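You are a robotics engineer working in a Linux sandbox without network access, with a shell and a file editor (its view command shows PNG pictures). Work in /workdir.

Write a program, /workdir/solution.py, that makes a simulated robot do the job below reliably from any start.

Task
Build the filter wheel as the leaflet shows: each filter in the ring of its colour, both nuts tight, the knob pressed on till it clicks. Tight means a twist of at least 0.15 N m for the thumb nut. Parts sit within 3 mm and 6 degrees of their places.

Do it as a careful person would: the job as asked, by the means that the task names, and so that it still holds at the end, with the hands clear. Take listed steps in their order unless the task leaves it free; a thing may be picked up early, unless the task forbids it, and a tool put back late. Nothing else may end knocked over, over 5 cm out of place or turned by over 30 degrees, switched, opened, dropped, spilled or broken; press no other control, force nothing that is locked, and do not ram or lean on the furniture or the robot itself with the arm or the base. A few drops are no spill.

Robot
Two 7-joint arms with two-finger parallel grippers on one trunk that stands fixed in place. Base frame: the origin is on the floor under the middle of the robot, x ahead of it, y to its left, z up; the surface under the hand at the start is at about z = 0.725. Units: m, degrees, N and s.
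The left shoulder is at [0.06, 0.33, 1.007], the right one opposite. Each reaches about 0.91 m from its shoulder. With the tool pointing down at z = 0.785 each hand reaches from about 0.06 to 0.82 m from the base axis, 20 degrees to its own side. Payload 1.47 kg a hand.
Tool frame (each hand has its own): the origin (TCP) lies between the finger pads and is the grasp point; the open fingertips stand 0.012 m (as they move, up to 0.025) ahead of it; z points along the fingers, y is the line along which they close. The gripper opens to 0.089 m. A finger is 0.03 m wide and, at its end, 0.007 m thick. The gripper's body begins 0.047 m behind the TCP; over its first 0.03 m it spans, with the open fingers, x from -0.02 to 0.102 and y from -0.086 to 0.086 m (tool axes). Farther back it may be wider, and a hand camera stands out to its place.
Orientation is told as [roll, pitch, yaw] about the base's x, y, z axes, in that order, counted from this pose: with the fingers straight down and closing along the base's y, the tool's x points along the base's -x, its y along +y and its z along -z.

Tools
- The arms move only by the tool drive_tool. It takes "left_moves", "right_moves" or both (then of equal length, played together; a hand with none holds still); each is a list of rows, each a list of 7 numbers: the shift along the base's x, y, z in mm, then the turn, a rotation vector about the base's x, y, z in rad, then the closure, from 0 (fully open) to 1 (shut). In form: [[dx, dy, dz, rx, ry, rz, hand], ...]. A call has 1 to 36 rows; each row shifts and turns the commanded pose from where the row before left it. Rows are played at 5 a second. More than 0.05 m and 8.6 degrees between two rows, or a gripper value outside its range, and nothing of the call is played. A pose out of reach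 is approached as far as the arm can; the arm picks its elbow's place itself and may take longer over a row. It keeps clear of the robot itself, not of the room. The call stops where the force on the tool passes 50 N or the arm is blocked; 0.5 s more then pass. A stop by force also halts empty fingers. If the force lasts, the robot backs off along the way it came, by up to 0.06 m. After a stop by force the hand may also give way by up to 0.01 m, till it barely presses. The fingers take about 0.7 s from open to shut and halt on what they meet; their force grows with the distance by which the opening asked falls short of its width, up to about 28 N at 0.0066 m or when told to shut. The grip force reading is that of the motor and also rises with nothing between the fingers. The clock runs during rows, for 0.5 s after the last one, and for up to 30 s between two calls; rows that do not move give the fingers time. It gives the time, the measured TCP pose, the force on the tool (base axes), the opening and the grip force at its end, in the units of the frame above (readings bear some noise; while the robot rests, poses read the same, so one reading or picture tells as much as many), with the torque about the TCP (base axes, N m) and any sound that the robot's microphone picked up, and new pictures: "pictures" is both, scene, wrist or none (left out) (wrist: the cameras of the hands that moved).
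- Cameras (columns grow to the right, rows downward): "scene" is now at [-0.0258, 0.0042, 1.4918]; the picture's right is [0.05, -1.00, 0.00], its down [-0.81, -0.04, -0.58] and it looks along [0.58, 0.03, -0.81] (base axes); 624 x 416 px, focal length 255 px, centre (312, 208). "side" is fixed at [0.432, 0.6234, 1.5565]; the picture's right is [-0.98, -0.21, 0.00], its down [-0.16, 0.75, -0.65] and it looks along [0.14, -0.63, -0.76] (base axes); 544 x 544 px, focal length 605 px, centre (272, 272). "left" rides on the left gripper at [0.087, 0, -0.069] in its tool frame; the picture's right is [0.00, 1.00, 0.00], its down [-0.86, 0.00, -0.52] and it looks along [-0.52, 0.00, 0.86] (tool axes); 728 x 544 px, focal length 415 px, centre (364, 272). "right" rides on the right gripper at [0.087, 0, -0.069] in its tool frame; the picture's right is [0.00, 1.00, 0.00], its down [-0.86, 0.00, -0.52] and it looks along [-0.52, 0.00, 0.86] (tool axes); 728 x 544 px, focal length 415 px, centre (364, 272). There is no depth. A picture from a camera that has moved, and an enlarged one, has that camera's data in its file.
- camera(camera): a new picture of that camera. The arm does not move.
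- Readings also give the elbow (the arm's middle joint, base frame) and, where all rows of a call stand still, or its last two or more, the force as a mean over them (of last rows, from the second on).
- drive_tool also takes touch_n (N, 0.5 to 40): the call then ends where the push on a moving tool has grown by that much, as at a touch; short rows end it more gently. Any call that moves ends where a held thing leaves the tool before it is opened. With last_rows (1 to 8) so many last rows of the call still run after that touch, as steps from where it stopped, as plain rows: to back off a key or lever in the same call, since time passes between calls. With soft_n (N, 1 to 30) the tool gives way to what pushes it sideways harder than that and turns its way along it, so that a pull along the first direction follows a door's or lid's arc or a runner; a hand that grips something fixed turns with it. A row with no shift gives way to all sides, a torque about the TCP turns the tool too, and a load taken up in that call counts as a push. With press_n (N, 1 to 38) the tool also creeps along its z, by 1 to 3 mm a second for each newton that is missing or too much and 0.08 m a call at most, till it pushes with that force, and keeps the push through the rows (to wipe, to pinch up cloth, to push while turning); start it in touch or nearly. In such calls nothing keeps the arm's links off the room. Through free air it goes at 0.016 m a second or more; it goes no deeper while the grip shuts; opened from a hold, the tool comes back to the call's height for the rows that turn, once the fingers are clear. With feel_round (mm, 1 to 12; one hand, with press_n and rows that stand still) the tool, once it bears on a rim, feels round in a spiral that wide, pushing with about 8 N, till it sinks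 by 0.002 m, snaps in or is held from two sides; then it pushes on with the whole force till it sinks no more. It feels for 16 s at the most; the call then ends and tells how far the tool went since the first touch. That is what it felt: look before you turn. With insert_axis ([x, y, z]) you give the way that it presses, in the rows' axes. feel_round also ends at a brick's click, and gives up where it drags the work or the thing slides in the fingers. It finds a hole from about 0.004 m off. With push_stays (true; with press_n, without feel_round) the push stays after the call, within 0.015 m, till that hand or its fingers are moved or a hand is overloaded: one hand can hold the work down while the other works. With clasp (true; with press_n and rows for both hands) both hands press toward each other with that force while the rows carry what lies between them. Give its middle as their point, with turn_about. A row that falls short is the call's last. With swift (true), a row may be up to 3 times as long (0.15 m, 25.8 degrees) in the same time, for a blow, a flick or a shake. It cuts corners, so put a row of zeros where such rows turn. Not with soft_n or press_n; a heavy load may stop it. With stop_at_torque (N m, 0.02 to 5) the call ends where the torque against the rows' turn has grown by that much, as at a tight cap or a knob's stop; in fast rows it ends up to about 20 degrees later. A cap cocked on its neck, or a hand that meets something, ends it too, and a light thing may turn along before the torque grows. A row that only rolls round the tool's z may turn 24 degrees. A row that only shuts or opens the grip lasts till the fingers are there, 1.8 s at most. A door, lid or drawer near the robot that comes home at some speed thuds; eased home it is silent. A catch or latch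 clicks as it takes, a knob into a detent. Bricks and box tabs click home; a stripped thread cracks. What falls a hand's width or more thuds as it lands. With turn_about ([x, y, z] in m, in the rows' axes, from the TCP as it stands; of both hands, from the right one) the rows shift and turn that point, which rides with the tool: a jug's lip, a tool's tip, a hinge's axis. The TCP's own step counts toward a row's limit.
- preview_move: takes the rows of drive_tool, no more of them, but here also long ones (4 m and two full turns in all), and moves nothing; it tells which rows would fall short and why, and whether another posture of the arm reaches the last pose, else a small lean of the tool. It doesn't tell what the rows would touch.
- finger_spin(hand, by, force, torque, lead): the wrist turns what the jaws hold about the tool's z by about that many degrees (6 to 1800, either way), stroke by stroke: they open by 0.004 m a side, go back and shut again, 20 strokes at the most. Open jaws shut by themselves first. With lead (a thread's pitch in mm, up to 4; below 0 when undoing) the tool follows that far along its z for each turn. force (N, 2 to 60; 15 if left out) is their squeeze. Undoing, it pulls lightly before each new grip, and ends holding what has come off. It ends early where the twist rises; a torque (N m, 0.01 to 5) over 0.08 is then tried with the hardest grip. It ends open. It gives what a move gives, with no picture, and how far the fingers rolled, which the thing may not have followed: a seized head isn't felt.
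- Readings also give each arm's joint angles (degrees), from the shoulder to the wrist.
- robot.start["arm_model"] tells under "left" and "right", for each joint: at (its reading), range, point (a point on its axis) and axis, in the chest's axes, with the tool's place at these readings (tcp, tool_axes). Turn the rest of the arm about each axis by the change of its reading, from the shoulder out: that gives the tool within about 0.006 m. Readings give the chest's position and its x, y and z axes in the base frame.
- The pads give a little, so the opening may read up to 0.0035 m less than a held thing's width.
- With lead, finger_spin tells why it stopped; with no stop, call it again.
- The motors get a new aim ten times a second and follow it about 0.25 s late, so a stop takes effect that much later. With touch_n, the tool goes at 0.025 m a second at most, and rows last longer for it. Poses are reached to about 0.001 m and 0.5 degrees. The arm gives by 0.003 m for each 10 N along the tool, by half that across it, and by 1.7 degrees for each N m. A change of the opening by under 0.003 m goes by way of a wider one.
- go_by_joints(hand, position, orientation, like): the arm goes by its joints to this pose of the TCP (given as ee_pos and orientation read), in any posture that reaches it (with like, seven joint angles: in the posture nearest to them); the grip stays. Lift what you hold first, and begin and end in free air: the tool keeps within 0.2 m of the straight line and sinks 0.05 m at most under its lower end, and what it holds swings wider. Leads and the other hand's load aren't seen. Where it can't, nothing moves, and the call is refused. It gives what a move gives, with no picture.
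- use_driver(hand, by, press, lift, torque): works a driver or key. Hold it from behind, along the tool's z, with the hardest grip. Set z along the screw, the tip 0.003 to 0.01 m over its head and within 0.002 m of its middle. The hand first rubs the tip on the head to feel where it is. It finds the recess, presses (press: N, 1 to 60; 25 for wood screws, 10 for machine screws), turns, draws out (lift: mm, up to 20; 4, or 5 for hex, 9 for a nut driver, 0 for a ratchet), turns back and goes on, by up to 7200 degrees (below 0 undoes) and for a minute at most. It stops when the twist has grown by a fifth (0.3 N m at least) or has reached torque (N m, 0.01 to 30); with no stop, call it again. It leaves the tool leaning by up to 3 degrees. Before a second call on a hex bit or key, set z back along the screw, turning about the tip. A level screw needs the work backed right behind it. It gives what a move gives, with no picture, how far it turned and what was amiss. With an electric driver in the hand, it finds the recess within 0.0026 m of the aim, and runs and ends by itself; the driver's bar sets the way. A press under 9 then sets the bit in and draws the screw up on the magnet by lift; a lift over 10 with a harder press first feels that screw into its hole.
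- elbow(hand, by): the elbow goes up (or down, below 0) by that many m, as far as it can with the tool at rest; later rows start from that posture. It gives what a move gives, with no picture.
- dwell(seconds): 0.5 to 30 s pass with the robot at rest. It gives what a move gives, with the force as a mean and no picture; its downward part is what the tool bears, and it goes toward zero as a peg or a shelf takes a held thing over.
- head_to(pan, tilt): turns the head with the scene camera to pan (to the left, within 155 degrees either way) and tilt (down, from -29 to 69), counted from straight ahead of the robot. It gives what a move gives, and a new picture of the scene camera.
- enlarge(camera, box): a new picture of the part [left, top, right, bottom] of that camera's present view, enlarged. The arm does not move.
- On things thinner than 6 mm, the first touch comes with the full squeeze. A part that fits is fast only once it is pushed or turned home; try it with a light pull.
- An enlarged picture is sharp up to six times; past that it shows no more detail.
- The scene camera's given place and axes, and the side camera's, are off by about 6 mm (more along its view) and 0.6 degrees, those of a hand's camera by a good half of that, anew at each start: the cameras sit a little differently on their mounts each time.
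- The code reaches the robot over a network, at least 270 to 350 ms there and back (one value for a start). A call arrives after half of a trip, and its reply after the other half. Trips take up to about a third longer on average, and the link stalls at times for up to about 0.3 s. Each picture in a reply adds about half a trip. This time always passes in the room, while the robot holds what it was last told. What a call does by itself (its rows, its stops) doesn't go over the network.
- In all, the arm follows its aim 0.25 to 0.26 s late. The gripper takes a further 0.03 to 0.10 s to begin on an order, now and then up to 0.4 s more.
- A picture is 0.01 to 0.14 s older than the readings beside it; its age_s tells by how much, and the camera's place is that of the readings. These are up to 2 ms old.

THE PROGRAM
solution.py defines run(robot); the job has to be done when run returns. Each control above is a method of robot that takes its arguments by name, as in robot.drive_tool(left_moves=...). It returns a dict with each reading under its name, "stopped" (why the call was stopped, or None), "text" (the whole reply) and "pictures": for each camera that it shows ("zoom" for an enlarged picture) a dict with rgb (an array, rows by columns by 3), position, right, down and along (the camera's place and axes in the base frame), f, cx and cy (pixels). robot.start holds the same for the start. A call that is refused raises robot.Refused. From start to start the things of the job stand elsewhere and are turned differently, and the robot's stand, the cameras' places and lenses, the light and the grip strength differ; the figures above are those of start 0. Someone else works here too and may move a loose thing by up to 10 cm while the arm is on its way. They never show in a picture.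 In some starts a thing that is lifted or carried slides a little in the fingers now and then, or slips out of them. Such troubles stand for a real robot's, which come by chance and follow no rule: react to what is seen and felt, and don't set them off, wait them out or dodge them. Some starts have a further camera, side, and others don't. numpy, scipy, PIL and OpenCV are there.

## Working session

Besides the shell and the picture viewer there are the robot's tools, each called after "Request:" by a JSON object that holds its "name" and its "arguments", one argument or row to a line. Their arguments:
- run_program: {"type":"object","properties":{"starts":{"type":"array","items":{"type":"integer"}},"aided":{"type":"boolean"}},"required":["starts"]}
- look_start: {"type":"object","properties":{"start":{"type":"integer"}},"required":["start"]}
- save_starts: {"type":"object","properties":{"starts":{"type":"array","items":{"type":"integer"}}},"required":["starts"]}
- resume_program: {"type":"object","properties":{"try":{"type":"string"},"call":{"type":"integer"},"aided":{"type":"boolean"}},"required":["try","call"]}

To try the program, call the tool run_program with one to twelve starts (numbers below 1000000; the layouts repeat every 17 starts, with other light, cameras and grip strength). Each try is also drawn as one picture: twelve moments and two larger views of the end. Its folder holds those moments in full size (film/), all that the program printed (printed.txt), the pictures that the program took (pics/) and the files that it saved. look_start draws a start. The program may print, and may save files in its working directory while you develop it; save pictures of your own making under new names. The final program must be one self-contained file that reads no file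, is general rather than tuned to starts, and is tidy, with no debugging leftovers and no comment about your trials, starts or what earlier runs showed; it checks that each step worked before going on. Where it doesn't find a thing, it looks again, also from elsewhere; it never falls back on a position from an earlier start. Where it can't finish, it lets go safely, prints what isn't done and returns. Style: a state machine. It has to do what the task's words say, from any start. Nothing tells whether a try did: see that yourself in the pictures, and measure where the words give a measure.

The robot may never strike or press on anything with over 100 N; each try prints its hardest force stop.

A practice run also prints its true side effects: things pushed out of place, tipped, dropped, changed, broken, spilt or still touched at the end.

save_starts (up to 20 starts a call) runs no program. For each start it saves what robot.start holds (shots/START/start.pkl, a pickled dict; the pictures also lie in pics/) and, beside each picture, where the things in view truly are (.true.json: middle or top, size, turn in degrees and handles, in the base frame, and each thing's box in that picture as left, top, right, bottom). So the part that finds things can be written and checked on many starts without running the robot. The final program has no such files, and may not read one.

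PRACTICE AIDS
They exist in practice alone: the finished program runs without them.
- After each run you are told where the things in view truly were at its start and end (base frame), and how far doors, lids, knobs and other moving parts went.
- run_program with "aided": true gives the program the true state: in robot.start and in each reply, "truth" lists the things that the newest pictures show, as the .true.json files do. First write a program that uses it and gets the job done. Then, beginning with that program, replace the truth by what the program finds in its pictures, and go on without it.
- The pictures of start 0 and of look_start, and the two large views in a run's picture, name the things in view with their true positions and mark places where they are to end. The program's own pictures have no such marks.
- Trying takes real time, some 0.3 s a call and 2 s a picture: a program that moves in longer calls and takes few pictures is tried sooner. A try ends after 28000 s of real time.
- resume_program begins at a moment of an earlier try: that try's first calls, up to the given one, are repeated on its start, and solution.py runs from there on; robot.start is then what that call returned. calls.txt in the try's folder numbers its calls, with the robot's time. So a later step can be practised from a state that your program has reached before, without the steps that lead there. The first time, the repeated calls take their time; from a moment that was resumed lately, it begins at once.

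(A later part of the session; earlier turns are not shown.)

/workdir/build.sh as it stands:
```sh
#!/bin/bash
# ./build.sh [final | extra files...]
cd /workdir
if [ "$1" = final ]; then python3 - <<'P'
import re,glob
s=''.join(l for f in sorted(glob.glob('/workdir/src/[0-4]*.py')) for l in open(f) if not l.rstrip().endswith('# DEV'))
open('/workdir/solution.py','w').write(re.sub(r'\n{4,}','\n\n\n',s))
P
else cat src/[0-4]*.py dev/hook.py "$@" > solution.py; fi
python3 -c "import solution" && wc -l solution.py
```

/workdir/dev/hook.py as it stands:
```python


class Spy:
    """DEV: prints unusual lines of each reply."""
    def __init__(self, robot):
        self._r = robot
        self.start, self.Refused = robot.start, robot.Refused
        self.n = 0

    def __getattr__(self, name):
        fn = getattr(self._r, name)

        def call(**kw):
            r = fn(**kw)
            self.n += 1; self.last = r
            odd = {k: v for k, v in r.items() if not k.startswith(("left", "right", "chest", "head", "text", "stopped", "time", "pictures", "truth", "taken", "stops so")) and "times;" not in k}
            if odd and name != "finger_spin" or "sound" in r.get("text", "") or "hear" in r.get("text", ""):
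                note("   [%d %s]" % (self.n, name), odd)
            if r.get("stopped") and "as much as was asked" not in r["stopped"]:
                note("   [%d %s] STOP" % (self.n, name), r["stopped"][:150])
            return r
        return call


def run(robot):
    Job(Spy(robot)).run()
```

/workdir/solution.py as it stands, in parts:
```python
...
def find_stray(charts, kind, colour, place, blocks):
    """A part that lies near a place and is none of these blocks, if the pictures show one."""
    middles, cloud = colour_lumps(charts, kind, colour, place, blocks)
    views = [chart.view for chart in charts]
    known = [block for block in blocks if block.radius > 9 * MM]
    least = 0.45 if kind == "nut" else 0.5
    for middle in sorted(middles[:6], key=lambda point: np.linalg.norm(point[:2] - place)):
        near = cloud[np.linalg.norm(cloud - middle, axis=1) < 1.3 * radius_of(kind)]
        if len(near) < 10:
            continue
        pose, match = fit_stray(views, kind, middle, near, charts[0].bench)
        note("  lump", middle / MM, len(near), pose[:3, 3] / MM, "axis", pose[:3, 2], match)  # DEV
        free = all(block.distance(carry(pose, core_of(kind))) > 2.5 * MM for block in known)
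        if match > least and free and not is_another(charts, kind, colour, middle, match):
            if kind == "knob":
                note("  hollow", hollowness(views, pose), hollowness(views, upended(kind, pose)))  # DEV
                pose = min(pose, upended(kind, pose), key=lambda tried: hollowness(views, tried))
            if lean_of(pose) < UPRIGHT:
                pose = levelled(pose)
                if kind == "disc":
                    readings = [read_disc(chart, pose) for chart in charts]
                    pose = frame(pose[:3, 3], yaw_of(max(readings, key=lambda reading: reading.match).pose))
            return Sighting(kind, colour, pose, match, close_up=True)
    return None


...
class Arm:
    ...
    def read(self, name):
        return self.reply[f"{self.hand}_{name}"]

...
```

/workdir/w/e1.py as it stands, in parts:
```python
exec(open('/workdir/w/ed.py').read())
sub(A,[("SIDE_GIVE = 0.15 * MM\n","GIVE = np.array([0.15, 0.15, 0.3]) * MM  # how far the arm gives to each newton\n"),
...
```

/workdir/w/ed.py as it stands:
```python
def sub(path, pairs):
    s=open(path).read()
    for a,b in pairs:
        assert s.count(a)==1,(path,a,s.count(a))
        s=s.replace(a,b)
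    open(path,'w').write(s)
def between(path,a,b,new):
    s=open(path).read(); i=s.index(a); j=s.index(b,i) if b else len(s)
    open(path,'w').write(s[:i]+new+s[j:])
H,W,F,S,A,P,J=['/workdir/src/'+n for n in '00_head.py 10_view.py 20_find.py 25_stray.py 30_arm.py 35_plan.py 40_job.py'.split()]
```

Request:
{"name": "run_program", "arguments": {
  "starts": [47,42],
  "aided": true
}}

```text
start 47: the program ran to its end; ended at 1170 s after 454 calls; force stops 0; side effects: none; picture: runs/034_start47/film.png
truly, at the start (base frame, m): spacer bush middle [0.825, 0.365, 0.731], turned -81.0 degrees; filter disc middle [0.504, 0.348, 0.738], turned 173.0 degrees; purple filter middle [0.736, 0.068, 0.734], turned -135.0 degrees; blue filter middle [0.569, -0.259, 0.734], turned 38.0 degrees; teal filter middle [0.77, -0.095, 0.734], turned 88.0 degrees; green filter middle [0.515, 0.115, 0.734], turned -133.0 degrees; yellow filter middle [0.638, -0.154, 0.734], turned -55.0 degrees; orange filter middle [0.755, -0.199, 0.734], turned 101.0 degrees; red filter middle [0.794, 0.064, 0.734], turned -171.0 degrees; white filter middle [0.424, -0.016, 0.734], turned -4.0 degrees; bridge bar middle [0.758, 0.322, 0.73], turned 86.0 degrees; thumb nut middle [0.652, 0.235, 0.733], turned 179.0 degrees; thumb nut middle [0.572, -0.085, 0.733], turned 34.0 degrees; wheel knob middle [0.507, 0.02, 0.735], turned -76.0 degrees; clamp washer middle [0.555, -0.375, 0.729], turned -90.0 degrees; rotor thumb nut middle [0.63, -0.37, 0.733], turned 90.0 degrees
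truly, at the end (base frame, m): spacer bush middle [0.635, 0.07, 0.743], turned -144.0 degrees; filter disc middle [0.635, 0.07, 0.762], turned -90.0 degrees; purple filter middle [0.603, 0.038, 0.759], turned -165.0 degrees; blue filter middle [0.635, 0.025, 0.759], turned 129.0 degrees; teal filter middle [0.667, 0.038, 0.759], turned 158.0 degrees; green filter middle [0.679, 0.07, 0.759], turned -124.0 degrees; yellow filter middle [0.666, 0.102, 0.759], turned -46.0 degrees; orange filter middle [0.635, 0.115, 0.759], turned 168.0 degrees; red filter middle [0.603, 0.102, 0.759], turned -106.0 degrees; white filter middle [0.59, 0.07, 0.759], turned -19.0 degrees; bridge bar middle [0.635, 0.071, 0.784], turned -90.0 degrees; thumb nut middle [0.635, 0.146, 0.797], turned 174.0 degrees; thumb nut middle [0.635, -0.006, 0.797], turned 19.0 degrees; wheel knob middle [0.635, 0.07, 0.799], turned -75.0 degrees
insert: pretend jam
insert: pretend jam
insert: pretend jam
insert: pretend jam
The filter wheel is built.

start 42: the program ran to its end; ended at 1006 s after 413 calls; force stops 0; side effects: none; picture: runs/034_start42/film.png
truly, at the start (base frame, m): spacer bush middle [0.543, -0.009, 0.731], turned 160.0 degrees; filter disc middle [0.473, 0.433, 0.738], turned 117.0 degrees; purple filter middle [0.459, -0.06, 0.734], turned 131.0 degrees; blue filter middle [0.554, -0.055, 0.734], turned 167.0 degrees; teal filter middle [0.712, 0.116, 0.734], turned -102.0 degrees; green filter middle [0.48, 0.135, 0.734], turned -174.0 degrees; yellow filter middle [0.668, -0.03, 0.734], turned -38.0 degrees; orange filter middle [0.447, 0.086, 0.734], turned -82.0 degrees; red filter middle [0.663, 0.025, 0.734], turned -132.0 degrees;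 white filter middle [0.393, -0.147, 0.734], turned -103.0 degrees; bridge bar middle [0.728, 0.403, 0.73], turned -80.0 degrees; thumb nut middle [0.612, 0.424, 0.733], turned 96.0 degrees; thumb nut middle [0.614, 0.009, 0.733], turned -102.0 degrees; wheel knob middle [0.443, 0.26, 0.735], turned 176.0 degrees; clamp washer middle [0.505, -0.275, 0.729], turned -90.0 degrees; rotor thumb nut middle [0.58, -0.27, 0.733], turned 90.0 degrees
truly, at the end (base frame, m): spacer bush middle [0.585, 0.17, 0.743], turned 153.0 degrees; filter disc middle [0.585, 0.17, 0.762], turned -90.0 degrees; purple filter middle [0.554, 0.138, 0.759], turned 164.0 degrees; blue filter middle [0.585, 0.125, 0.759], turned 120.0 degrees; teal filter middle [0.616, 0.138, 0.759], turned 76.0 degrees; green filter middle [0.629, 0.17, 0.759], turned -173.0 degrees; yellow filter middle [0.616, 0.201, 0.759], turned -53.0 degrees; orange filter middle [0.584, 0.214, 0.759], turned -148.0 degrees; red filter middle [0.553, 0.201, 0.759], turned -126.0 degrees; white filter middle [0.54, 0.17, 0.759], turned -97.0 degrees; bridge bar middle [0.585, 0.17, 0.784], turned -90.0 degrees; thumb nut middle [0.585, 0.246, 0.797], turned 26.0 degrees; thumb nut middle [0.585, 0.094, 0.797], turned -127.0 degrees; wheel knob middle [0.585, 0.17, 0.799], turned 166.0 degrees; rotor middle [0.54, -0.39, 0.738], turned -70.0 degrees; centrifuge base middle [0.58, -0.59, 0.802], turned -90.0 degrees
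insert: pretend jam
insert: pretend jam
insert: pretend jam
approach: the white filter is not where it was
insert: pretend jam
insert: pretend jam
insert: pretend jam
The filter wheel is built.
```

```bash
cd /workdir && ./build.sh final; for k in 47 42; do echo == $k; grep -E "TROUBLE|found|REFUSED|SQUARE|MISS|spin|press|heard|inspect" runs/034_start$k/log.txt | cut -c1-150; done; awk 'length>115' solution.py | wc -l; grep -nE 'note\(|dump|DEV|open\(' solution.py; python3 -m pyflakes solution.py 2>&1 | head
```

```text
1853 solution.py
== 47
  MISS [0.4, 4.8, 1.9] [0.25, 0.5, 1.05] [-0.3, 0.3, -18.0] [107.3, 47.4, -160.2, 138.7, 14.2, 87.4, 102.3] 308.49 120.0 []
  REFUSED
  inspect 1 left [0.53, 0.31]
  inspect 2 right [0.91, -0.02]
  REFUSED
  inspect 3 left [0.81, 0.36]
  found [824.42, 365.64, 724.53] lean 0.0 0.84
TROUBLE insert: pretend jam
  inspect 4 left [0.64, 0.07]
  found [634.75, 70.64, 736.63] lean 0.0 0.65
TROUBLE insert: pretend jam
  REFUSED
  inspect 5 left [0.63, 0.07]
  found [635.11, 70.45, 748.77] lean 0.0 0.65
  REFUSED
  MISS [-1.13, -2.64, -3.1] [0.48, 0.13, 1.0] [-0.4, -0.1, 175.0] [121.6, -38.5, -77.4, 112.4, -38.2, 80.4, 50.3] 196.33 20.23 []
  REFUSED
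  REFUSED
  REFUSED
SQUARE disc left 1.24 1.16
TROUBLE insert: pretend jam
  inspect 6 left [0.64, 0.07]
  found [635.22, 70.88, 778.45] lean 0.0 0.52
TROUBLE insert: pretend jam
  REFUSED
  inspect 7 left [0.63, 0.15]
  found [634.89, 146.32, 795.15] lean 0.0 0.7
 spin 4.43 1070.0 
 spin 2.53 900.0 
   [403 finger_spin] STOP the twist at the wrist rose to the torque asked for
 spin 1.23 236.0 the twist at the wrist rose to the torqu
 spin 3.77 1080.0 
 spin 1.67 900.0 
   [429 finger_spin] STOP the twist at the wrist rose to the torque asked for
 spin 0.97 174.0 the twist at the wrist rose to the torqu
  MISS [2.0, 0.6, -3.8] [0.25, -0.5, 1.05] [-0.1, -0.4, 125.8] [-11.7, -48.0, -19.7, 140.0, -14.3, 86.7, 29.9] 308.49 -12.29 []
  REFUSED
 press 12 10.7 [0.0, -1.1, 0.5] 
   [447 drive_tool] {'heard': 'snap'}
 press 20 0.4 [-4.3, 1.0, 9.3] snap
 press 30 0.4 [-4.3, 1.0, 9.3] snap
  MISS [-0.5, -0.5, -4.0] [0.64, 0.07, 0.85] [0.2, 0.3, 149.9] [18.5, 37.9, 7.7, 83.4, -5.2, 58.7, -2.8] 86.94 -5.78 []
== 42
  MISS [5.7, -1.75, 0.8] [0.61, 0.12, 0.87] [-0.1, 0.1, 72.7] [24.4, 29.3, -4.0, 93.2, 2.4, 57.5, -87.6] 123.14 -85.93 []
  MISS [0.92, 0.09, -3.9] [0.6, 0.11, 0.87] [0.1, -0.3, 133.4] [35.7, 57.2, 7.5, 47.2, -6.2, 76.0, 87.9] 15.0 -85.94 []
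  MISS [3.1, -2.2, -1.4] [0.25, -0.5, 1.05] [0.0, -0.1, -101.9] [-48.2, -44.3, 4.5, 140.1, 3.1, 84.1, -123.5] 308.49 120.0 []
  REFUSED
TROUBLE insert: pretend jam
  MISS [1.1, 1.1, -3.8] [0.25, 0.5, 1.05] [0.4, -0.1, -166.1] [-6.4, -49.7, -23.2, 139.8, -17.1, 87.8, -7.2] 308.49 -27.55 []
  inspect 1 left [0.58, 0.17]
  found [584.97, 170.61, 737.12] lean 0.0 0.65
TROUBLE insert: pretend jam
  MISS [1.3, 2.9, -2.8] [0.25, 0.5, 1.05] [0.0, -0.3, -46.3] [21.5, -62.6, -36.2, 137.5, -31.8, 98.2, 131.4] 308.49 91.71 []
  REFUSED
  inspect 2 left [0.59, 0.17]
  found [584.93, 170.04, 748.71] lean 0.0 0.68
TROUBLE insert: pretend jam
  inspect 3 left [0.58, 0.13]
  found [584.13, 126.08, 750.43] lean 0.0 0.68
TROUBLE approach: the white filter is not where it was
  REFUSED
  inspect 4 right [0.39, -0.15]
  found [442.15, -171.89, 725.37] lean 0.0 0.66
  MISS [1.05, 1.4, 3.73] [0.54, 0.17, 0.8] [-0.3, -0.2, 127.6] [23.9, 20.4, -5.4, 119.9, 2.4, 39.7, -35.4] 218.65 -33.48 []
  MISS [4.38, -0.2, 4.47] [0.73, 0.4, 0.79] [-0.1, -0.3, 99.5] [-5.5, 52.3, -0.8, 67.4, 0.3, 60.2, -86.6] 52.41 -86.44 []
TROUBLE insert: pretend jam
  REFUSED
  inspect 5 left [0.59, 0.17]
  found [585.61, 170.78, 778.75] lean 0.0 0.52
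TROUBLE insert: pretend jam
  MISS [-1.3, -0.6, -3.9] [0.25, 0.5, 1.05] [0.5, -0.1, -143.1] [-2.8, -51.7, -25.1, 140.0, -19.0, 88.9, 18.2] 308.49 -4.99 []
  inspect 6 left [0.58, 0.24]
  found [585.1, 246.59, 795.28] lean 0.0 0.73
 spin 3.76 1070.0 
 spin 1.36 1110.0 
   [328 finger_spin] STOP the twist at the wrist rose to the torque asked for
 spin 1.46 17.0 the twist at the wrist rose to the torqu
  REFUSED
  MISS [-1.39, 2.74, -2.7] [0.46, 0.1, 1.0] [0.1, 0.2, 134.7] [-3.9, -4.2, 32.7, 115.9, 2.6, 67.5, -17.6] 196.33 -14.98 []
 spin 3.09 1080.0 
 spin 1.39 900.0 
   [365 finger_spin] STOP the twist at the wrist rose to the torque asked for
 spin 1.09 184.0 the twist at the wrist rose to the torqu
TROUBLE insert: pretend jam
  inspect 7 left [0.58, 0.17]
  found [584.79, 170.8, 790.31] lean 0.0 0.57
   [407 drive_tool] {'heard': 'snap'}
 press 12 0.56 [-3.9, -1.6, 0.0] snap
 press 20 0.56 [-3.9, -1.6, 0.0] snap
 press 30 0.56 [-3.9, -1.6, 0.0] snap
0
python3.13: No module named pyflakes
```

```bash
cd /workdir && python3 - <<'E'
exec(open('/workdir/w/ed.py').read())
sub(S,[('least = 0.45 if kind == "nut" else 0.5','least = 0.45 if kind in ("nut", "bar") else 0.5')])
E
./build.sh final; cp solution.py solution_v5.py; rm -rf src_v5; cp -r src src_v5; md5sum solution.py; sed -n 620,740p solution.py
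```

```text
1853 solution.py
b1a17c922e60fa777e18b24729cd965f  solution.py
    pose, _ = locate(chart.view, "disc", pose, half, np.arange(0, 45, 1.5), 1 * MM)
    pose = max((turned(pose, 45 * k) for k in range(len(RING_ORDER))),
               key=lambda tried: paint_share(chart, "disc", "black", tried))
    return Sighting("disc", "black", pose, paint_share(chart, "disc", "black", pose))


def find_disc(chart):
    found = [read_disc(chart, frame([*spot[:2], chart.bench])) for spot in chart.spots(chart.things(), 35, 75)
             if chart.stands_free(spot, SHAPES["disc"].radius)]
    return [sighting for sighting in found if sighting.match > 0.45]


KINDS_BY_COLOUR = {"yellow": ("filter", "nut", "bush", "washer"), "green": ("filter", "wide nut"),
                   "black": ("knob",)}


def identify(chart, colour, point, half=11 * MM):
    """The small round part of this colour that stands upright near a point, if there is one."""
    foot = frame([*point[:2], chart.bench])
    options = [Sighting(kind, colour, *locate(chart.view, kind, foot, half))
               for kind in KINDS_BY_COLOUR.get(colour, ("filter",))]
    best = max(options, key=lambda option: option.match)
    if best.match < 0.4 or paint_share(chart, best.kind, colour, best.pose) < 0.5:
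        return None
    if best.kind == "nut" and locate(chart.view, "nut", upended("nut", best.pose), 5 * MM)[1] > best.match:
        return None
    best.pose = settle(chart.view, best.kind, best.pose, (0.8 * MM,))[0]
    return best


def find_round_parts(chart, blocks):
    """The small round parts that stand on the bench beside these blocks, the best matches first."""
    found = [identify(chart, colour, spot) for colour in RING_ORDER + ("black",)
             for spot in chart.spots(chart.patches(colour), 6, 21) if chart.stands_free(spot, 15 * MM)]
    kept = []
    for sighting in sorted(filter(None, found), key=lambda s: -s.match):
        if (all(gap(sighting.pose, other.pose) > 20 * MM for other in kept)
                and all(block.distance(sighting.pose[:3, 3]) > 3 * MM for block in blocks)):
            kept.append(sighting)
    return kept


def recognise(view, bench, expected):
    """The part that stands where one of this colour is expected, if there is one."""
    x, y = expected.pose[:2, 3]
    half = 0.13 if expected.kind in LARGE else 0.07
    chart = Chart(view, bench, (x - half, x + half, y - half, y + half))
    if expected.kind not in LARGE:
        seen = identify(chart, expected.colour, (x, y), 14 * MM)
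        if seen:
            seen.pose = frame(seen.pose[:3, 3], yaw_of(expected.pose))
        return seen
    pose, match = locate(view, expected.kind, at_height(expected.pose, bench), 11 * MM, np.arange(-3, 3.1, 1))
    if match < 0.25 or paint_share(chart, expected.kind, expected.colour, pose) < 0.5:
        return None
    return Sighting(expected.kind, expected.colour, settle(view, expected.kind, pose)[0], match)


def pinpoint(view, kind, pose, half=6 * MM, turns=(0,)):
    """Locates a part near a pose as finely as the picture allows. Gives its pose and the match."""
    pose, match = locate(view, kind, pose, half, turns)
    if kind in LARGE:
        return settle(view, kind, pose)[0], match
    pose, _ = locate(view, kind, pose, 0.9 * MM, step=0.15 * MM)
    return settle(view, kind, pose, (0.3 * MM,))[0], match


def calibrate_head(view, seen, base):
    """Fits the head camera's mount, given the base as that camera sees it and as it stands."""
    pixels, points = view.project(carry(seen, BASE_OUTLINE[::8, :3])), carry(base, BASE_OUTLINE[::8, :3])
    slack = np.array([5 * MM, 5 * MM, 15 * MM, 0.007, 0.007, 0.007])

    def place(mount):
        view.remount(mount)
        return base

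    def errors(mount):
        place(mount)
        return np.r_[(view.project(points) - pixels).ravel() / 4, mount / slack]

    rough = least_squares(errors, np.zeros(6), x_scale=slack).x
    return refine([(view, BASE_OUTLINE, place)], rough, np.array([3, 2, 1.2, 1.2]) * MM, slack / 8)[0]


def calibrate_hand(views, base):
    """Fits a hand camera's mount and the base's pose to pictures from several sides.
    Gives both, and the share of the base's edges that were found."""
    middle = np.median([locate(view, "base", base, 40 * MM, step=1.6 * MM)[0][:3, 3] for view in views], axis=0)

    def place(values, view=None):
        if view:
            view.remount(values[:6])
        return frame(middle + values[6:9], yaw_of(base) + np.degrees(values[9]))

    sights = [(view, BASE_OUTLINE, functools.partial(place, view=view)) for view in views]
    slack = np.array([4 * MM] * 3 + [0.01] * 3 + [10 * MM, 10 * MM, 1 * MM, 0.03])
    values, share = refine(sights, np.zeros(10), np.array([10, 6, 4, 3, 2, 1.5, 1, 0.7, 0.7]) * MM, slack)
    return values[:6], place(values), share


# ------------------------------------------------------------------------ finding fallen parts
# A fallen part may lie any way up and on top of anything, so it is seen from several sides.

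VOXEL = 3 * MM
UPRIGHT = 5


def colour_lumps(charts, kind, colour, place, blocks):
    """The middles of the lumps that have this colour from all sides and rest on something, the
    densest first, and the cloud of points that have it."""
    bench, half = charts[0].bench, 0.1 + radius_of(kind)
    ticks = np.arange(-half, half, VOXEL)
    heights = bench + np.arange(VOXEL / 2, 0.11, VOXEL)
    points = np.stack(np.meshgrid(place[0] + ticks, place[1] + ticks, heights, indexing="ij"), axis=-1)
    shown = votes = 0
    for chart in charts:
        cells = chart.cast(points)
        shown, votes = shown + chart.valid[cells], votes + chart.patches(colour)[cells]
    solid = np.where(votes >= shown, 1.0, 0.2) * (votes >= 2)
    for block in blocks:
        solid[solid > 0] *= block.distance(points[solid > 0]) > 1 * MM
```

Request:
{"name": "run_program", "arguments": {
  "starts": [51,52,54,55,56,64]
}}

```text
start 51: the program ran to its end; ended at 863 s after 330 calls; force stops 0; side effects: none; picture: runs/035_start51/film.png
truly, at the start (base frame, m): spacer bush middle [0.641, -0.104, 0.731], turned -22.0 degrees; filter disc middle [0.403, 0.187, 0.738], turned -68.0 degrees; purple filter middle [0.686, 0.095, 0.734], turned 12.0 degrees; blue filter middle [0.407, -0.24, 0.734], turned -103.0 degrees; teal filter middle [0.509, -0.131, 0.734], turned -119.0 degrees; green filter middle [0.428, -0.129, 0.734], turned 56.0 degrees; yellow filter middle [0.583, -0.187, 0.734], turned -14.0 degrees; orange filter middle [0.717, 0.138, 0.734], turned -175.0 degrees; red filter middle [0.576, -0.123, 0.734], turned 174.0 degrees; white filter middle [0.653, -0.255, 0.734], turned 13.0 degrees; bridge bar middle [0.644, 0.256, 0.73], turned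 -93.0 degrees; thumb nut middle [0.407, -0.04, 0.733], turned 84.0 degrees; thumb nut middle [0.47, 0.032, 0.733], turned 134.0 degrees; wheel knob middle [0.72, -0.008, 0.735], turned -97.0 degrees; clamp washer middle [0.505, -0.425, 0.729], turned -90.0 degrees; rotor thumb nut middle [0.58, -0.42, 0.733], turned 90.0 degrees
truly, at the end (base frame, m): spacer bush middle [0.585, 0.021, 0.743], turned 128.0 degrees; filter disc middle [0.585, 0.02, 0.762], turned -90.0 degrees; purple filter middle [0.553, -0.012, 0.759], turned -5.0 degrees; blue filter middle [0.585, -0.025, 0.759], turned -28.0 degrees; teal filter middle [0.616, -0.011, 0.759], turned -100.0 degrees; green filter middle [0.629, 0.02, 0.759], turned 105.0 degrees; yellow filter middle [0.616, 0.052, 0.759], turned -84.0 degrees; orange filter middle [0.585, 0.065, 0.759], turned -127.0 degrees; red filter middle [0.553, 0.052, 0.759], turned 150.0 degrees; white filter middle [0.54, 0.02, 0.759], turned 138.0 degrees; bridge bar middle [0.585, 0.02, 0.784], turned -90.0 degrees; thumb nut middle [0.585, 0.096, 0.797], turned 70.0 degrees; thumb nut middle [0.585, -0.056, 0.797], turned 132.0 degrees; wheel knob middle [0.585, 0.02, 0.799], turned -51.0 degrees; clamp washer middle [0.505, -0.425, 0.729], turned -90.0 degrees; rotor middle [0.54, -0.54, 0.738], turned -70.0 degrees
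insert: the left arm was stopped: stopped in row 8 (left hand): the held thing left the tool; the commanded pose is now the measured one
The filter wheel is built.

start 52: the program ran to its end; ended at 859 s after 307 calls; force stops 0; side effects: none; picture: runs/035_start52/film.png
truly, at the start (base frame, m): spacer bush middle [0.655, 0.08, 0.731], turned -97.0 degrees; filter disc middle [0.501, 0.214, 0.738], turned -84.0 degrees; purple filter middle [0.675, -0.219, 0.734], turned 56.0 degrees; blue filter middle [0.546, -0.275, 0.734], turned 45.0 degrees; teal filter middle [0.635, -0.316, 0.734], turned 34.0 degrees; green filter middle [0.449, -0.068, 0.734], turned 156.0 degrees; yellow filter middle [0.714, -0.041, 0.734], turned -176.0 degrees; orange filter middle [0.631, -0.268, 0.734], turned 69.0 degrees; red filter middle [0.474, -0.383, 0.734], turned 96.0 degrees; white filter middle [0.68, -0.163, 0.734], turned 92.0 degrees; bridge bar middle [0.72, 0.186, 0.73], turned -81.0 degrees; thumb nut middle [0.51, 0.11, 0.733], turned -146.0 degrees; thumb nut middle [0.703, 0.038, 0.733], turned 85.0 degrees; wheel knob middle [0.701, -0.105, 0.735], turned 166.0 degrees; clamp washer middle [0.505, -0.475, 0.729], turned -90.0 degrees; rotor thumb nut middle [0.58, -0.47, 0.733], turned 90.0 degrees
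truly, at the end (base frame, m): spacer bush middle [0.585, -0.03, 0.743], turned -78.0 degrees; filter disc middle [0.585, -0.03, 0.762], turned -89.0 degrees; purple filter middle [0.554, -0.062, 0.759], turned 65.0 degrees; blue filter middle [0.586, -0.075, 0.759], turned 129.0 degrees; teal filter middle [0.617, -0.061, 0.759], turned 139.0 degrees; green filter middle [0.63, -0.029, 0.759], turned 125.0 degrees; yellow filter middle [0.616, 0.002, 0.759], turned 85.0 degrees; orange filter middle [0.584, 0.015, 0.759], turned 155.0 degrees; red filter middle [0.553, 0.001, 0.759], turned 175.0 degrees; white filter middle [0.54, -0.031, 0.759], turned -15.0 degrees; bridge bar middle [0.585, -0.03, 0.784], turned -90.0 degrees; thumb nut middle [0.585, 0.046, 0.797], turned -145.0 degrees; thumb nut middle [0.585, -0.106, 0.797], turned 72.0 degrees; wheel knob middle [0.585, -0.03, 0.799], turned -155.0 degrees; clamp washer middle [0.505, -0.475, 0.729], turned -90.0 degrees; rotor middle [0.54, -0.59, 0.738], turned -70.0 degrees
insert: the right arm was stopped: stopped in row 13 (right hand): the held thing left the tool; the commanded pose is now the measured one
insert: the bridge bar has slid in the fingers
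The filter wheel is built.

start 54: the program ran to its end; ended at 834 s after 294 calls; force stops 0; side effects: none; picture: runs/035_start54/film.png
truly, at the start (base frame, m): spacer bush middle [0.717, 0.12, 0.731], turned -116.0 degrees; filter disc middle [0.496, 0.386, 0.738], turned 83.0 degrees; purple filter middle [0.701, -0.131, 0.734], turned -75.0 degrees; blue filter middle [0.467, -0.076, 0.734], turned 20.0 degrees; teal filter middle [0.56, -0.083, 0.734], turned 134.0 degrees; green filter middle [0.379, -0.14, 0.734], turned 110.0 degrees; yellow filter middle [0.417, 0.131, 0.734], turned -166.0 degrees; orange filter middle [0.71, 0.19, 0.734], turned 54.0 degrees; red filter middle [0.464, -0.123, 0.734], turned 117.0 degrees; white filter middle [0.632, -0.076, 0.734], turned 168.0 degrees; bridge bar middle [0.696, 0.389, 0.73], turned -78.0 degrees; thumb nut middle [0.385, 0.198, 0.733], turned -20.0 degrees; thumb nut middle [0.418, -0.069, 0.733], turned 134.0 degrees; wheel knob middle [0.635, -0.192, 0.735], turned -52.0 degrees; clamp washer middle [0.505, -0.325, 0.729], turned -90.0 degrees; rotor thumb nut middle [0.58, -0.32, 0.733], turned 90.0 degrees
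truly, at the end (base frame, m): spacer bush middle [0.585, 0.12, 0.743], turned -20.0 degrees; filter disc middle [0.585, 0.12, 0.762], turned -91.0 degrees; purple filter middle [0.553, 0.089, 0.759], turned -86.0 degrees; blue filter middle [0.585, 0.075, 0.759], turned -16.0 degrees; teal filter middle [0.616, 0.088, 0.759], turned -152.0 degrees; green filter middle [0.629, 0.12, 0.759], turned 168.0 degrees; yellow filter middle [0.617, 0.152, 0.759], turned -178.0 degrees; orange filter middle [0.586, 0.165, 0.759], turned 99.0 degrees; red filter middle [0.553, 0.152, 0.759], turned -150.0 degrees; white filter middle [0.54, 0.12, 0.759], turned -115.0 degrees; bridge bar middle [0.585, 0.121, 0.784], turned -90.0 degrees; thumb nut middle [0.585, 0.044, 0.797], turned -68.0 degrees; thumb nut middle [0.585, 0.196, 0.797], turned 136.0 degrees; wheel knob middle [0.585, 0.12, 0.799], turned 20.0 degrees; rotor middle [0.54, -0.44, 0.738], turned -70.0 degrees; clamp washer middle [0.505, -0.325, 0.729], turned -90.0 degrees
insert: the bridge bar has slid in the fingers
insert: the right arm was stopped: stopped in row 7 (right hand): the held thing left the tool; the commanded pose is now the measured one
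The filter wheel is built.

start 55: the program ran to its end; ended at 850 s after 331 calls; force stops 0; side effects: none; picture: runs/035_start55/film.png
truly, at the start (base frame, m): spacer bush middle [0.736, 0.089, 0.731], turned 149.0 degrees; filter disc middle [0.583, 0.434, 0.738], turned -4.0 degrees; purple filter middle [0.546, 0.023, 0.734], turned -167.0 degrees; blue filter middle [0.645, -0.08, 0.734], turned 139.0 degrees; teal filter middle [0.398, 0.153, 0.734], turned 126.0 degrees; green filter middle [0.533, -0.027, 0.734], turned -7.0 degrees; yellow filter middle [0.697, 0.167, 0.734], turned 82.0 degrees; orange filter middle [0.666, -0.019, 0.734], turned 134.0 degrees; red filter middle [0.561, -0.158, 0.734], turned 21.0 degrees; white filter middle [0.372, -0.05, 0.734], turned 38.0 degrees; bridge bar middle [0.719, 0.396, 0.73], turned -112.0 degrees; thumb nut middle [0.414, 0.346, 0.733], turned 129.0 degrees; thumb nut middle [0.705, 0.037, 0.733], turned 65.0 degrees; wheel knob middle [0.681, -0.223, 0.735], turned -69.0 degrees; clamp washer middle [0.505, -0.275, 0.729], turned -90.0 degrees; rotor thumb nut middle [0.58, -0.27, 0.733], turned 90.0 degrees
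truly, at the end (base frame, m): spacer bush middle [0.585, 0.17, 0.743], turned -107.0 degrees; filter disc middle [0.585, 0.17, 0.762], turned -90.0 degrees; purple filter middle [0.553, 0.138, 0.759], turned 166.0 degrees; blue filter middle [0.584, 0.125, 0.759], turned -178.0 degrees; teal filter middle [0.616, 0.138, 0.759], turned -160.0 degrees; green filter middle [0.63, 0.17, 0.759], turned 75.0 degrees; yellow filter middle [0.617, 0.202, 0.759], turned 87.0 degrees; orange filter middle [0.585, 0.215, 0.759], turned 83.0 degrees; red filter middle [0.553, 0.202, 0.759], turned 127.0 degrees; white filter middle [0.54, 0.17, 0.759], turned 33.0 degrees; bridge bar middle [0.585, 0.17, 0.784], turned 90.0 degrees; thumb nut middle [0.585, 0.246, 0.797], turned 84.0 degrees; thumb nut middle [0.585, 0.094, 0.797], turned 58.0 degrees; wheel knob middle [0.585, 0.17, 0.799], turned -102.0 degrees; rotor middle [0.54, -0.39, 0.738], turned -70.0 degrees; centrifuge base middle [0.58, -0.59, 0.802], turned -90.0 degrees
approach: the knob is not where it was
The filter wheel is built.

start 56: the program ran to its end; ended at 847 s after 301 calls; force stops 0; side effects: none; picture: runs/035_start56/film.png
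truly, at the start (base frame, m): spacer bush middle [0.577, 0.095, 0.731], turned 132.0 degrees; filter disc middle [0.601, 0.211, 0.738], turned -70.0 degrees; purple filter middle [0.725, -0.399, 0.734], turned 107.0 degrees; blue filter middle [0.383, -0.334, 0.734], turned -6.0 degrees; teal filter middle [0.63, -0.353, 0.734], turned -90.0 degrees; green filter middle [0.719, -0.166, 0.734], turned 1.0 degrees; yellow filter middle [0.547, -0.31, 0.734], turned -52.0 degrees; orange filter middle [0.795, 0.166, 0.734], turned 162.0 degrees; red filter middle [0.64, -0.296, 0.734], turned 61.0 degrees; white filter middle [0.808, -0.295, 0.734], turned 69.0 degrees; bridge bar middle [0.735, 0.17, 0.73], turned -90.0 degrees; thumb nut middle [0.456, 0.19, 0.733], turned -117.0 degrees; thumb nut middle [0.5, 0.031, 0.733], turned -161.0 degrees; wheel knob middle [0.523, -0.141, 0.735], turned 48.0 degrees; filter wheel leaflet middle [0.924, -0.03, 0.858], turned -90.0 degrees
truly, at the end (base frame, m): spacer bush middle [0.635, -0.029, 0.743], turned 88.0 degrees; filter disc middle [0.635, -0.029, 0.762], turned -90.0 degrees; purple filter middle [0.603, -0.061, 0.759], turned 122.0 degrees; blue filter middle [0.635, -0.074, 0.759], turned 82.0 degrees; teal filter middle [0.666, -0.061, 0.759], turned -86.0 degrees; green filter middle [0.679, -0.03, 0.759], turned -64.0 degrees; yellow filter middle [0.666, 0.002, 0.759], turned -99.0 degrees; orange filter middle [0.634, 0.016, 0.759], turned 49.0 degrees; red filter middle [0.603, 0.002, 0.759], turned 100.0 degrees; white filter middle [0.589, -0.029, 0.759], turned 85.0 degrees; bridge bar middle [0.636, -0.03, 0.784], turned -90.0 degrees; thumb nut middle [0.635, -0.106, 0.797], turned -166.0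 degrees; thumb nut middle [0.635, 0.046, 0.797], turned 163.0 degrees; wheel knob middle [0.635, -0.03, 0.799], turned 43.0 degrees; clamp washer middle [0.555, -0.475, 0.729], turned -90.0 degrees
The filter wheel is built.

start 64: the program ran to its end; ended at 1248 s after 462 calls; force stops 0; side effects: none; picture: runs/035_start64/film.png
truly, at the start (base frame, m): spacer bush middle [0.825, 0.365, 0.731], turned -81.0 degrees; filter disc middle [0.504, 0.348, 0.738], turned 173.0 degrees; purple filter middle [0.736, 0.068, 0.734], turned -135.0 degrees; blue filter middle [0.569, -0.259, 0.734], turned 38.0 degrees; teal filter middle [0.77, -0.095, 0.734], turned 88.0 degrees; green filter middle [0.515, 0.115, 0.734], turned -133.0 degrees; yellow filter middle [0.638, -0.154, 0.734], turned -55.0 degrees; orange filter middle [0.755, -0.199, 0.734], turned 101.0 degrees; red filter middle [0.794, 0.064, 0.734], turned -171.0 degrees; white filter middle [0.424, -0.016, 0.734], turned -4.0 degrees; bridge bar middle [0.758, 0.322, 0.73], turned 86.0 degrees; thumb nut middle [0.652, 0.235, 0.733], turned 179.0 degrees; thumb nut middle [0.572, -0.085, 0.733], turned 34.0 degrees; wheel knob middle [0.507, 0.02, 0.735], turned -76.0 degrees; clamp washer middle [0.555, -0.375, 0.729], turned -90.0 degrees; rotor thumb nut middle [0.63, -0.37, 0.733], turned 90.0 degrees
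truly, at the end (base frame, m): spacer bush middle [0.635, 0.07, 0.743], turned -148.0 degrees; filter disc middle [0.635, 0.07, 0.762], turned -89.0 degrees; purple filter middle [0.604, 0.038, 0.759], turned -166.0 degrees; blue filter middle [0.635, 0.025, 0.759], turned 128.0 degrees; teal filter middle [0.667, 0.039, 0.759], turned 163.0 degrees; green filter middle [0.68, 0.071, 0.759], turned -127.0 degrees; yellow filter middle [0.666, 0.103, 0.759], turned -50.0 degrees; orange filter middle [0.635, 0.115, 0.759], turned 168.0 degrees; red filter middle [0.603, 0.102, 0.759], turned -109.0 degrees; white filter middle [0.59, 0.069, 0.759], turned -19.0 degrees; bridge bar middle [0.635, 0.07, 0.784], turned -90.0 degrees; thumb nut middle [0.635, 0.146, 0.797], turned 86.0 degrees; thumb nut middle [0.635, -0.006, 0.797], turned 24.0 degrees; wheel knob middle [0.635, 0.07, 0.799], turned -75.0 degrees
insert: the left arm was stopped: stopped in row 10 (left hand): the held thing left the tool; the commanded pose is now the measured one
insert: the left arm was stopped: stopped in row 11 (left hand): the held thing left the tool; the commanded pose is now the measured one
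insert: the left arm was stopped: stopped in row 8 (left hand): the held thing left the tool; the commanded pose is now the measured one
The filter wheel is built.
```

Request:
{"name": "run_program", "arguments": {
  "starts": [108,211,314,417,520,641]
}}

```text
start 108: the program ran to its end; ended at 875 s after 331 calls; force stops 0; side effects: none; picture: runs/036_start108/film.png
truly, at the start (base frame, m): spacer bush middle [0.535, -0.057, 0.731], turned -62.0 degrees; filter disc middle [0.605, 0.274, 0.738], turned -62.0 degrees; purple filter middle [0.461, -0.033, 0.734], turned 65.0 degrees; blue filter middle [0.47, 0.018, 0.734], turned -58.0 degrees; teal filter middle [0.712, -0.172, 0.734], turned -145.0 degrees; green filter middle [0.584, -0.219, 0.734], turned 156.0 degrees; yellow filter middle [0.567, 0.15, 0.734], turned 60.0 degrees; orange filter middle [0.779, -0.11, 0.734], turned -114.0 degrees; red filter middle [0.708, -0.122, 0.734], turned -2.0 degrees; white filter middle [0.48, -0.112, 0.734], turned 97.0 degrees; bridge bar middle [0.769, 0.236, 0.73], turned -103.0 degrees; thumb nut middle [0.766, 0.03, 0.733], turned -124.0 degrees; thumb nut middle [0.502, 0.13, 0.733], turned -176.0 degrees; wheel knob middle [0.759, -0.027, 0.735], turned 9.0 degrees; clamp washer middle [0.555, -0.425, 0.729], turned -90.0 degrees; rotor thumb nut middle [0.63, -0.42, 0.733], turned 90.0 degrees
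truly, at the end (base frame, m): spacer bush middle [0.635, 0.02, 0.743], turned -112.0 degrees; filter disc middle [0.635, 0.02, 0.762], turned -90.0 degrees; purple filter middle [0.604, -0.012, 0.759], turned 15.0 degrees; blue filter middle [0.635, -0.024, 0.759], turned -39.0 degrees; teal filter middle [0.667, -0.011, 0.759], turned -167.0 degrees; green filter middle [0.68, 0.02, 0.759], turned 159.0 degrees; yellow filter middle [0.667, 0.052, 0.759], turned 90.0 degrees; orange filter middle [0.635, 0.065, 0.759], turned -168.0 degrees; red filter middle [0.603, 0.051, 0.759], turned -7.0 degrees; white filter middle [0.59, 0.02, 0.759], turned 88.0 degrees; bridge bar middle [0.635, 0.02, 0.784], turned 90.0 degrees; thumb nut middle [0.635, -0.056, 0.797], turned -144.0 degrees; thumb nut middle [0.635, 0.096, 0.797], turned 153.0 degrees; wheel knob middle [0.635, 0.02, 0.799], turned 14.0 degrees; clamp washer middle [0.555, -0.425, 0.729], turned -90.0 degrees
The filter wheel is built.

start 211: the program ran to its end; ended at 893 s after 317 calls; force stops 0; side effects: none; picture: runs/036_start211/film.png
truly, at the start (base frame, m): spacer bush middle [0.534, 0.218, 0.731], turned 89.0 degrees; filter disc middle [0.373, 0.216, 0.738], turned -88.0 degrees; purple filter middle [0.593, -0.067, 0.734], turned -82.0 degrees; blue filter middle [0.641, -0.071, 0.734], turned -38.0 degrees; teal filter middle [0.73, 0.048, 0.734], turned -175.0 degrees; green filter middle [0.439, 0.039, 0.734], turned 147.0 degrees; yellow filter middle [0.721, -0.093, 0.734], turned 1.0 degrees; orange filter middle [0.472, -0.087, 0.734], turned 88.0 degrees; red filter middle [0.698, 0.142, 0.734], turned 109.0 degrees; white filter middle [0.521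, -0.197, 0.734], turned 97.0 degrees; bridge bar middle [0.723, 0.301, 0.73], turned -86.0 degrees; thumb nut middle [0.595, 0.231, 0.733], turned 60.0 degrees; thumb nut middle [0.712, -0.001, 0.733], turned -99.0 degrees; wheel knob middle [0.434, 0.097, 0.735], turned 48.0 degrees; clamp washer middle [0.505, -0.375, 0.729], turned -90.0 degrees; rotor thumb nut middle [0.58, -0.37, 0.733], turned 90.0 degrees
truly, at the end (base frame, m): spacer bush middle [0.585, 0.07, 0.743], turned 43.0 degrees; filter disc middle [0.585, 0.07, 0.762], turned -90.0 degrees; purple filter middle [0.553, 0.038, 0.759], turned -22.0 degrees; blue filter middle [0.584, 0.025, 0.759], turned 53.0 degrees; teal filter middle [0.616, 0.038, 0.759], turned 32.0 degrees; green filter middle [0.629, 0.07, 0.759], turned -149.0 degrees; yellow filter middle [0.616, 0.102, 0.759], turned -42.0 degrees; orange filter middle [0.584, 0.115, 0.759], turned 29.0 degrees; red filter middle [0.553, 0.101, 0.759], turned -150.0 degrees; white filter middle [0.54, 0.07, 0.759], turned -156.0 degrees; bridge bar middle [0.585, 0.071, 0.784], turned -90.0 degrees; thumb nut middle [0.585, 0.146, 0.797], turned 61.0 degrees; thumb nut middle [0.585, -0.006, 0.797], turned -79.0 degrees; wheel knob middle [0.585, 0.07, 0.799], turned 42.0 degrees; clamp washer middle [0.505, -0.375, 0.729], turned -90.0 degrees; rotor middle [0.54, -0.49, 0.738], turned -70.0 degrees
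insert: the left arm was stopped: stopped in row 8 (left hand): the held thing left the tool; the commanded pose is now the measured one
The filter wheel is built.

start 314: the program ran to its end; ended at 850 s after 316 calls; force stops 0; side effects: none; picture: runs/036_start314/film.png
truly, at the start (base frame, m): spacer bush middle [0.543, -0.009, 0.731], turned 160.0 degrees; filter disc middle [0.473, 0.433, 0.738], turned 117.0 degrees; purple filter middle [0.459, -0.06, 0.734], turned 131.0 degrees; blue filter middle [0.554, -0.055, 0.734], turned 167.0 degrees; teal filter middle [0.712, 0.116, 0.734], turned -102.0 degrees; green filter middle [0.48, 0.135, 0.734], turned -174.0 degrees; yellow filter middle [0.668, -0.03, 0.734], turned -38.0 degrees; orange filter middle [0.447, 0.086, 0.734], turned -82.0 degrees; red filter middle [0.663, 0.025, 0.734], turned -132.0 degrees; white filter middle [0.393, -0.147, 0.734], turned -103.0 degrees; bridge bar middle [0.728, 0.403, 0.73], turned -80.0 degrees; thumb nut middle [0.612, 0.424, 0.733], turned 96.0 degrees; thumb nut middle [0.614, 0.009, 0.733], turned -102.0 degrees; wheel knob middle [0.443, 0.26, 0.735], turned 176.0 degrees; clamp washer middle [0.505, -0.275, 0.729], turned -90.0 degrees; rotor thumb nut middle [0.58, -0.27, 0.733], turned 90.0 degrees
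truly, at the end (base frame, m): spacer bush middle [0.585, 0.17, 0.743], turned -38.0 degrees; filter disc middle [0.585, 0.17, 0.762], turned -91.0 degrees; purple filter middle [0.553, 0.139, 0.759], turned 166.0 degrees; blue filter middle [0.584, 0.125, 0.759], turned 118.0 degrees; teal filter middle [0.616, 0.138, 0.759], turned 76.0 degrees; green filter middle [0.629, 0.169, 0.759], turned -174.0 degrees; yellow filter middle [0.617, 0.202, 0.759], turned -49.0 degrees; orange filter middle [0.585, 0.215, 0.759], turned -143.0 degrees; red filter middle [0.553, 0.203, 0.759], turned -129.0 degrees; white filter middle [0.54, 0.17, 0.759], turned -104.0 degrees; bridge bar middle [0.585, 0.17, 0.784], turned -90.0 degrees; thumb nut middle [0.585, 0.246, 0.797], turned 27.0 degrees; thumb nut middle [0.585, 0.094, 0.797], turned -114.0 degrees; wheel knob middle [0.585, 0.17, 0.799], turned 166.0 degrees; rotor middle [0.54, -0.39, 0.738], turned -70.0 degrees
approach: the spacer bush is not where it was
insert: the left arm was stopped: stopped in row 9 (left hand): the held thing left the tool; the commanded pose is now the measured one
insert: the filter disc has slid in the fingers
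The filter wheel is built.

start 417: the program ran to its end; ended at 767 s after 292 calls; force stops 0; side effects: none; picture: runs/036_start417/film.png
truly, at the start (base frame, m): spacer bush middle [0.589, 0.307, 0.731], turned -27.0 degrees; filter disc middle [0.469, 0.409, 0.738], turned 65.0 degrees; purple filter middle [0.418, -0.032, 0.734], turned -3.0 degrees; blue filter middle [0.605, 0.009, 0.734], turned 162.0 degrees; teal filter middle [0.522, -0.082, 0.734], turned 95.0 degrees; green filter middle [0.52, -0.183, 0.734], turned -91.0 degrees; yellow filter middle [0.6, -0.1, 0.734], turned -38.0 degrees; orange filter middle [0.462, 0.239, 0.734], turned 99.0 degrees; red filter middle [0.452, 0.015, 0.734], turned -143.0 degrees; white filter middle [0.744, -0.056, 0.734], turned -6.0 degrees; bridge bar middle [0.705, 0.269, 0.73], turned 94.0 degrees; thumb nut middle [0.643, 0.357, 0.733], turned -49.0 degrees; thumb nut middle [0.417, 0.184, 0.733], turned 88.0 degrees; wheel knob middle [0.389, 0.121, 0.735], turned 13.0 degrees; clamp washer middle [0.505, -0.275, 0.729], turned -90.0 degrees; rotor thumb nut middle [0.58, -0.27, 0.733], turned 90.0 degrees
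truly, at the end (base frame, m): spacer bush middle [0.585, 0.17, 0.743], turned -151.0 degrees; filter disc middle [0.585, 0.17, 0.762], turned -90.0 degrees; purple filter middle [0.554, 0.138, 0.759], turned 71.0 degrees; blue filter middle [0.585, 0.125, 0.759], turned 126.0 degrees; teal filter middle [0.617, 0.138, 0.759], turned -179.0 degrees; green filter middle [0.63, 0.17, 0.759], turned -15.0 degrees; yellow filter middle [0.617, 0.202, 0.759], turned -48.0 degrees; orange filter middle [0.585, 0.215, 0.759], turned 29.0 degrees; red filter middle [0.554, 0.202, 0.759], turned 13.0 degrees; white filter middle [0.54, 0.17, 0.759], turned 98.0 degrees; bridge bar middle [0.584, 0.17, 0.784], turned 90.0 degrees; thumb nut middle [0.585, 0.246, 0.797], turned -113.0 degrees; thumb nut middle [0.585, 0.094, 0.797], turned 52.0 degrees; wheel knob middle [0.585, 0.17, 0.799], turned 12.0 degrees; rotor middle [0.54, -0.39, 0.738], turned -70.0 degrees; centrifuge base middle [0.58, -0.59, 0.802], turned -90.0 degrees
insert: the red filter has slid in the fingers
insert: the bridge bar has slid in the fingers
The filter wheel is built.

start 520: the program ran to its end; ended at 959 s after 365 calls; force stops 0; side effects: none; picture: runs/036_start520/film.png
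truly, at the start (base frame, m): spacer bush middle [0.482, -0.118, 0.731], turned 109.0 degrees; filter disc middle [0.633, 0.271, 0.738], turned 28.0 degrees; purple filter middle [0.761, -0.119, 0.734], turned 134.0 degrees; blue filter middle [0.607, -0.289, 0.734], turned -2.0 degrees; teal filter middle [0.572, -0.111, 0.734], turned 120.0 degrees; green filter middle [0.616, -0.357, 0.734], turned -32.0 degrees; yellow filter middle [0.688, 0.144, 0.734], turned -55.0 degrees; orange filter middle [0.5, -0.243, 0.734], turned 158.0 degrees; red filter middle [0.768, -0.292, 0.734], turned 18.0 degrees; white filter middle [0.401, -0.141, 0.734], turned 121.0 degrees; bridge bar middle [0.416, 0.156, 0.73], turned -131.0 degrees; thumb nut middle [0.696, -0.109, 0.733], turned -145.0 degrees; thumb nut middle [0.764, 0.196, 0.733], turned 0.0 degrees; wheel knob middle [0.561, 0.148, 0.735], turned -78.0 degrees; clamp washer middle [0.555, -0.425, 0.729], turned -90.0 degrees; rotor thumb nut middle [0.63, -0.42, 0.733], turned 90.0 degrees
truly, at the end (base frame, m): spacer bush middle [0.636, 0.02, 0.743], turned 95.0 degrees; filter disc middle [0.635, 0.02, 0.762], turned -90.0 degrees; purple filter middle [0.604, -0.012, 0.759], turned 67.0 degrees; blue filter middle [0.636, -0.024, 0.759], turned 79.0 degrees; teal filter middle [0.667, -0.011, 0.759], turned 89.0 degrees; green filter middle [0.68, 0.02, 0.759], turned 53.0 degrees; yellow filter middle [0.667, 0.052, 0.759], turned -10.0 degrees; orange filter middle [0.635, 0.065, 0.759], turned 162.0 degrees; red filter middle [0.603, 0.052, 0.759], turned 74.0 degrees; white filter middle [0.59, 0.02, 0.759], turned 119.0 degrees; bridge bar middle [0.634, 0.02, 0.784], turned -90.0 degrees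; thumb nut middle [0.635, -0.056, 0.797], turned 138.0 degrees; thumb nut middle [0.635, 0.096, 0.797], turned -91.0 degrees; wheel knob middle [0.635, 0.02, 0.799], turned -43.0 degrees; clamp washer middle [0.555, -0.425, 0.729], turned -90.0 degrees
insert: the orange filter has slid in the fingers
insert: the red filter has slid in the fingers
approach: the bridge bar is not where it was
insert: the bridge bar has slid in the fingers
insert: the bridge bar has slid in the fingers
The filter wheel is built.

start 641: the program ran to its end; ended at 1072 s after 398 calls; force stops 0; side effects: none; picture: runs/036_start641/film.png
truly, at the start (base frame, m): spacer bush middle [0.523, -0.166, 0.731], turned -48.0 degrees; filter disc middle [0.407, 0.165, 0.738], turned -32.0 degrees; purple filter middle [0.552, -0.314, 0.734], turned -48.0 degrees; blue filter middle [0.694, 0.025, 0.734], turned 94.0 degrees; teal filter middle [0.476, -0.252, 0.734], turned -77.0 degrees; green filter middle [0.454, -0.014, 0.734], turned 166.0 degrees; yellow filter middle [0.417, -0.095, 0.734], turned 167.0 degrees; orange filter middle [0.688, -0.246, 0.734], turned 10.0 degrees; red filter middle [0.309, -0.082, 0.734], turned 116.0 degrees; white filter middle [0.619, -0.239, 0.734], turned 74.0 degrees; bridge bar middle [0.608, 0.224, 0.73], turned -90.0 degrees; thumb nut middle [0.553, -0.223, 0.733], turned -118.0 degrees; thumb nut middle [0.721, 0.191, 0.733], turned 145.0 degrees; wheel knob middle [0.696, -0.153, 0.735], turned 86.0 degrees; clamp washer middle [0.505, -0.475, 0.729], turned -90.0 degrees; rotor thumb nut middle [0.58, -0.47, 0.733], turned 90.0 degrees
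truly, at the end (base frame, m): spacer bush middle [0.585, -0.03, 0.743], turned -30.0 degrees; filter disc middle [0.585, -0.029, 0.762], turned -90.0 degrees; purple filter middle [0.553, -0.061, 0.759], turned -64.0 degrees; blue filter middle [0.585, -0.074, 0.759], turned 94.0 degrees; teal filter middle [0.617, -0.061, 0.759], turned -44.0 degrees; green filter middle [0.629, -0.03, 0.759], turned 142.0 degrees; yellow filter middle [0.617, 0.003, 0.759], turned 174.0 degrees; orange filter middle [0.585, 0.015, 0.759], turned 48.0 degrees; red filter middle [0.553, 0.003, 0.759], turned 146.0 degrees; white filter middle [0.54, -0.03, 0.759], turned 15.0 degrees; bridge bar middle [0.585, -0.03, 0.784], turned -90.0 degrees; thumb nut middle [0.585, 0.046, 0.797], turned 11.0 degrees; thumb nut middle [0.585, -0.106, 0.797], turned 74.0 degrees; wheel knob middle [0.585, -0.03, 0.799], turned -130.0 degrees; clamp washer middle [0.505, -0.475, 0.729], turned -90.0 degrees; rotor middle [0.54, -0.59, 0.738], turned -70.0 degrees
truly, parts that move: light switch rocker turns from -7 (shut) to 7 (open) degrees: 7 at the start, 7 to 7 on the way, 7 at the end
insert: the orange filter has slid in the fingers
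insert: the right arm was stopped: stopped in row 10 (right hand): the held thing left the tool; the commanded pose is now the measured one
stage: the right arm was stopped: stopped in row 7 (right hand): the held thing left the tool; the commanded pose is now the measured one
insert: the left arm was stopped: stopped in row 8 (left hand): the held thing left the tool; the commanded pose is now the measured one
The filter wheel is built.
```

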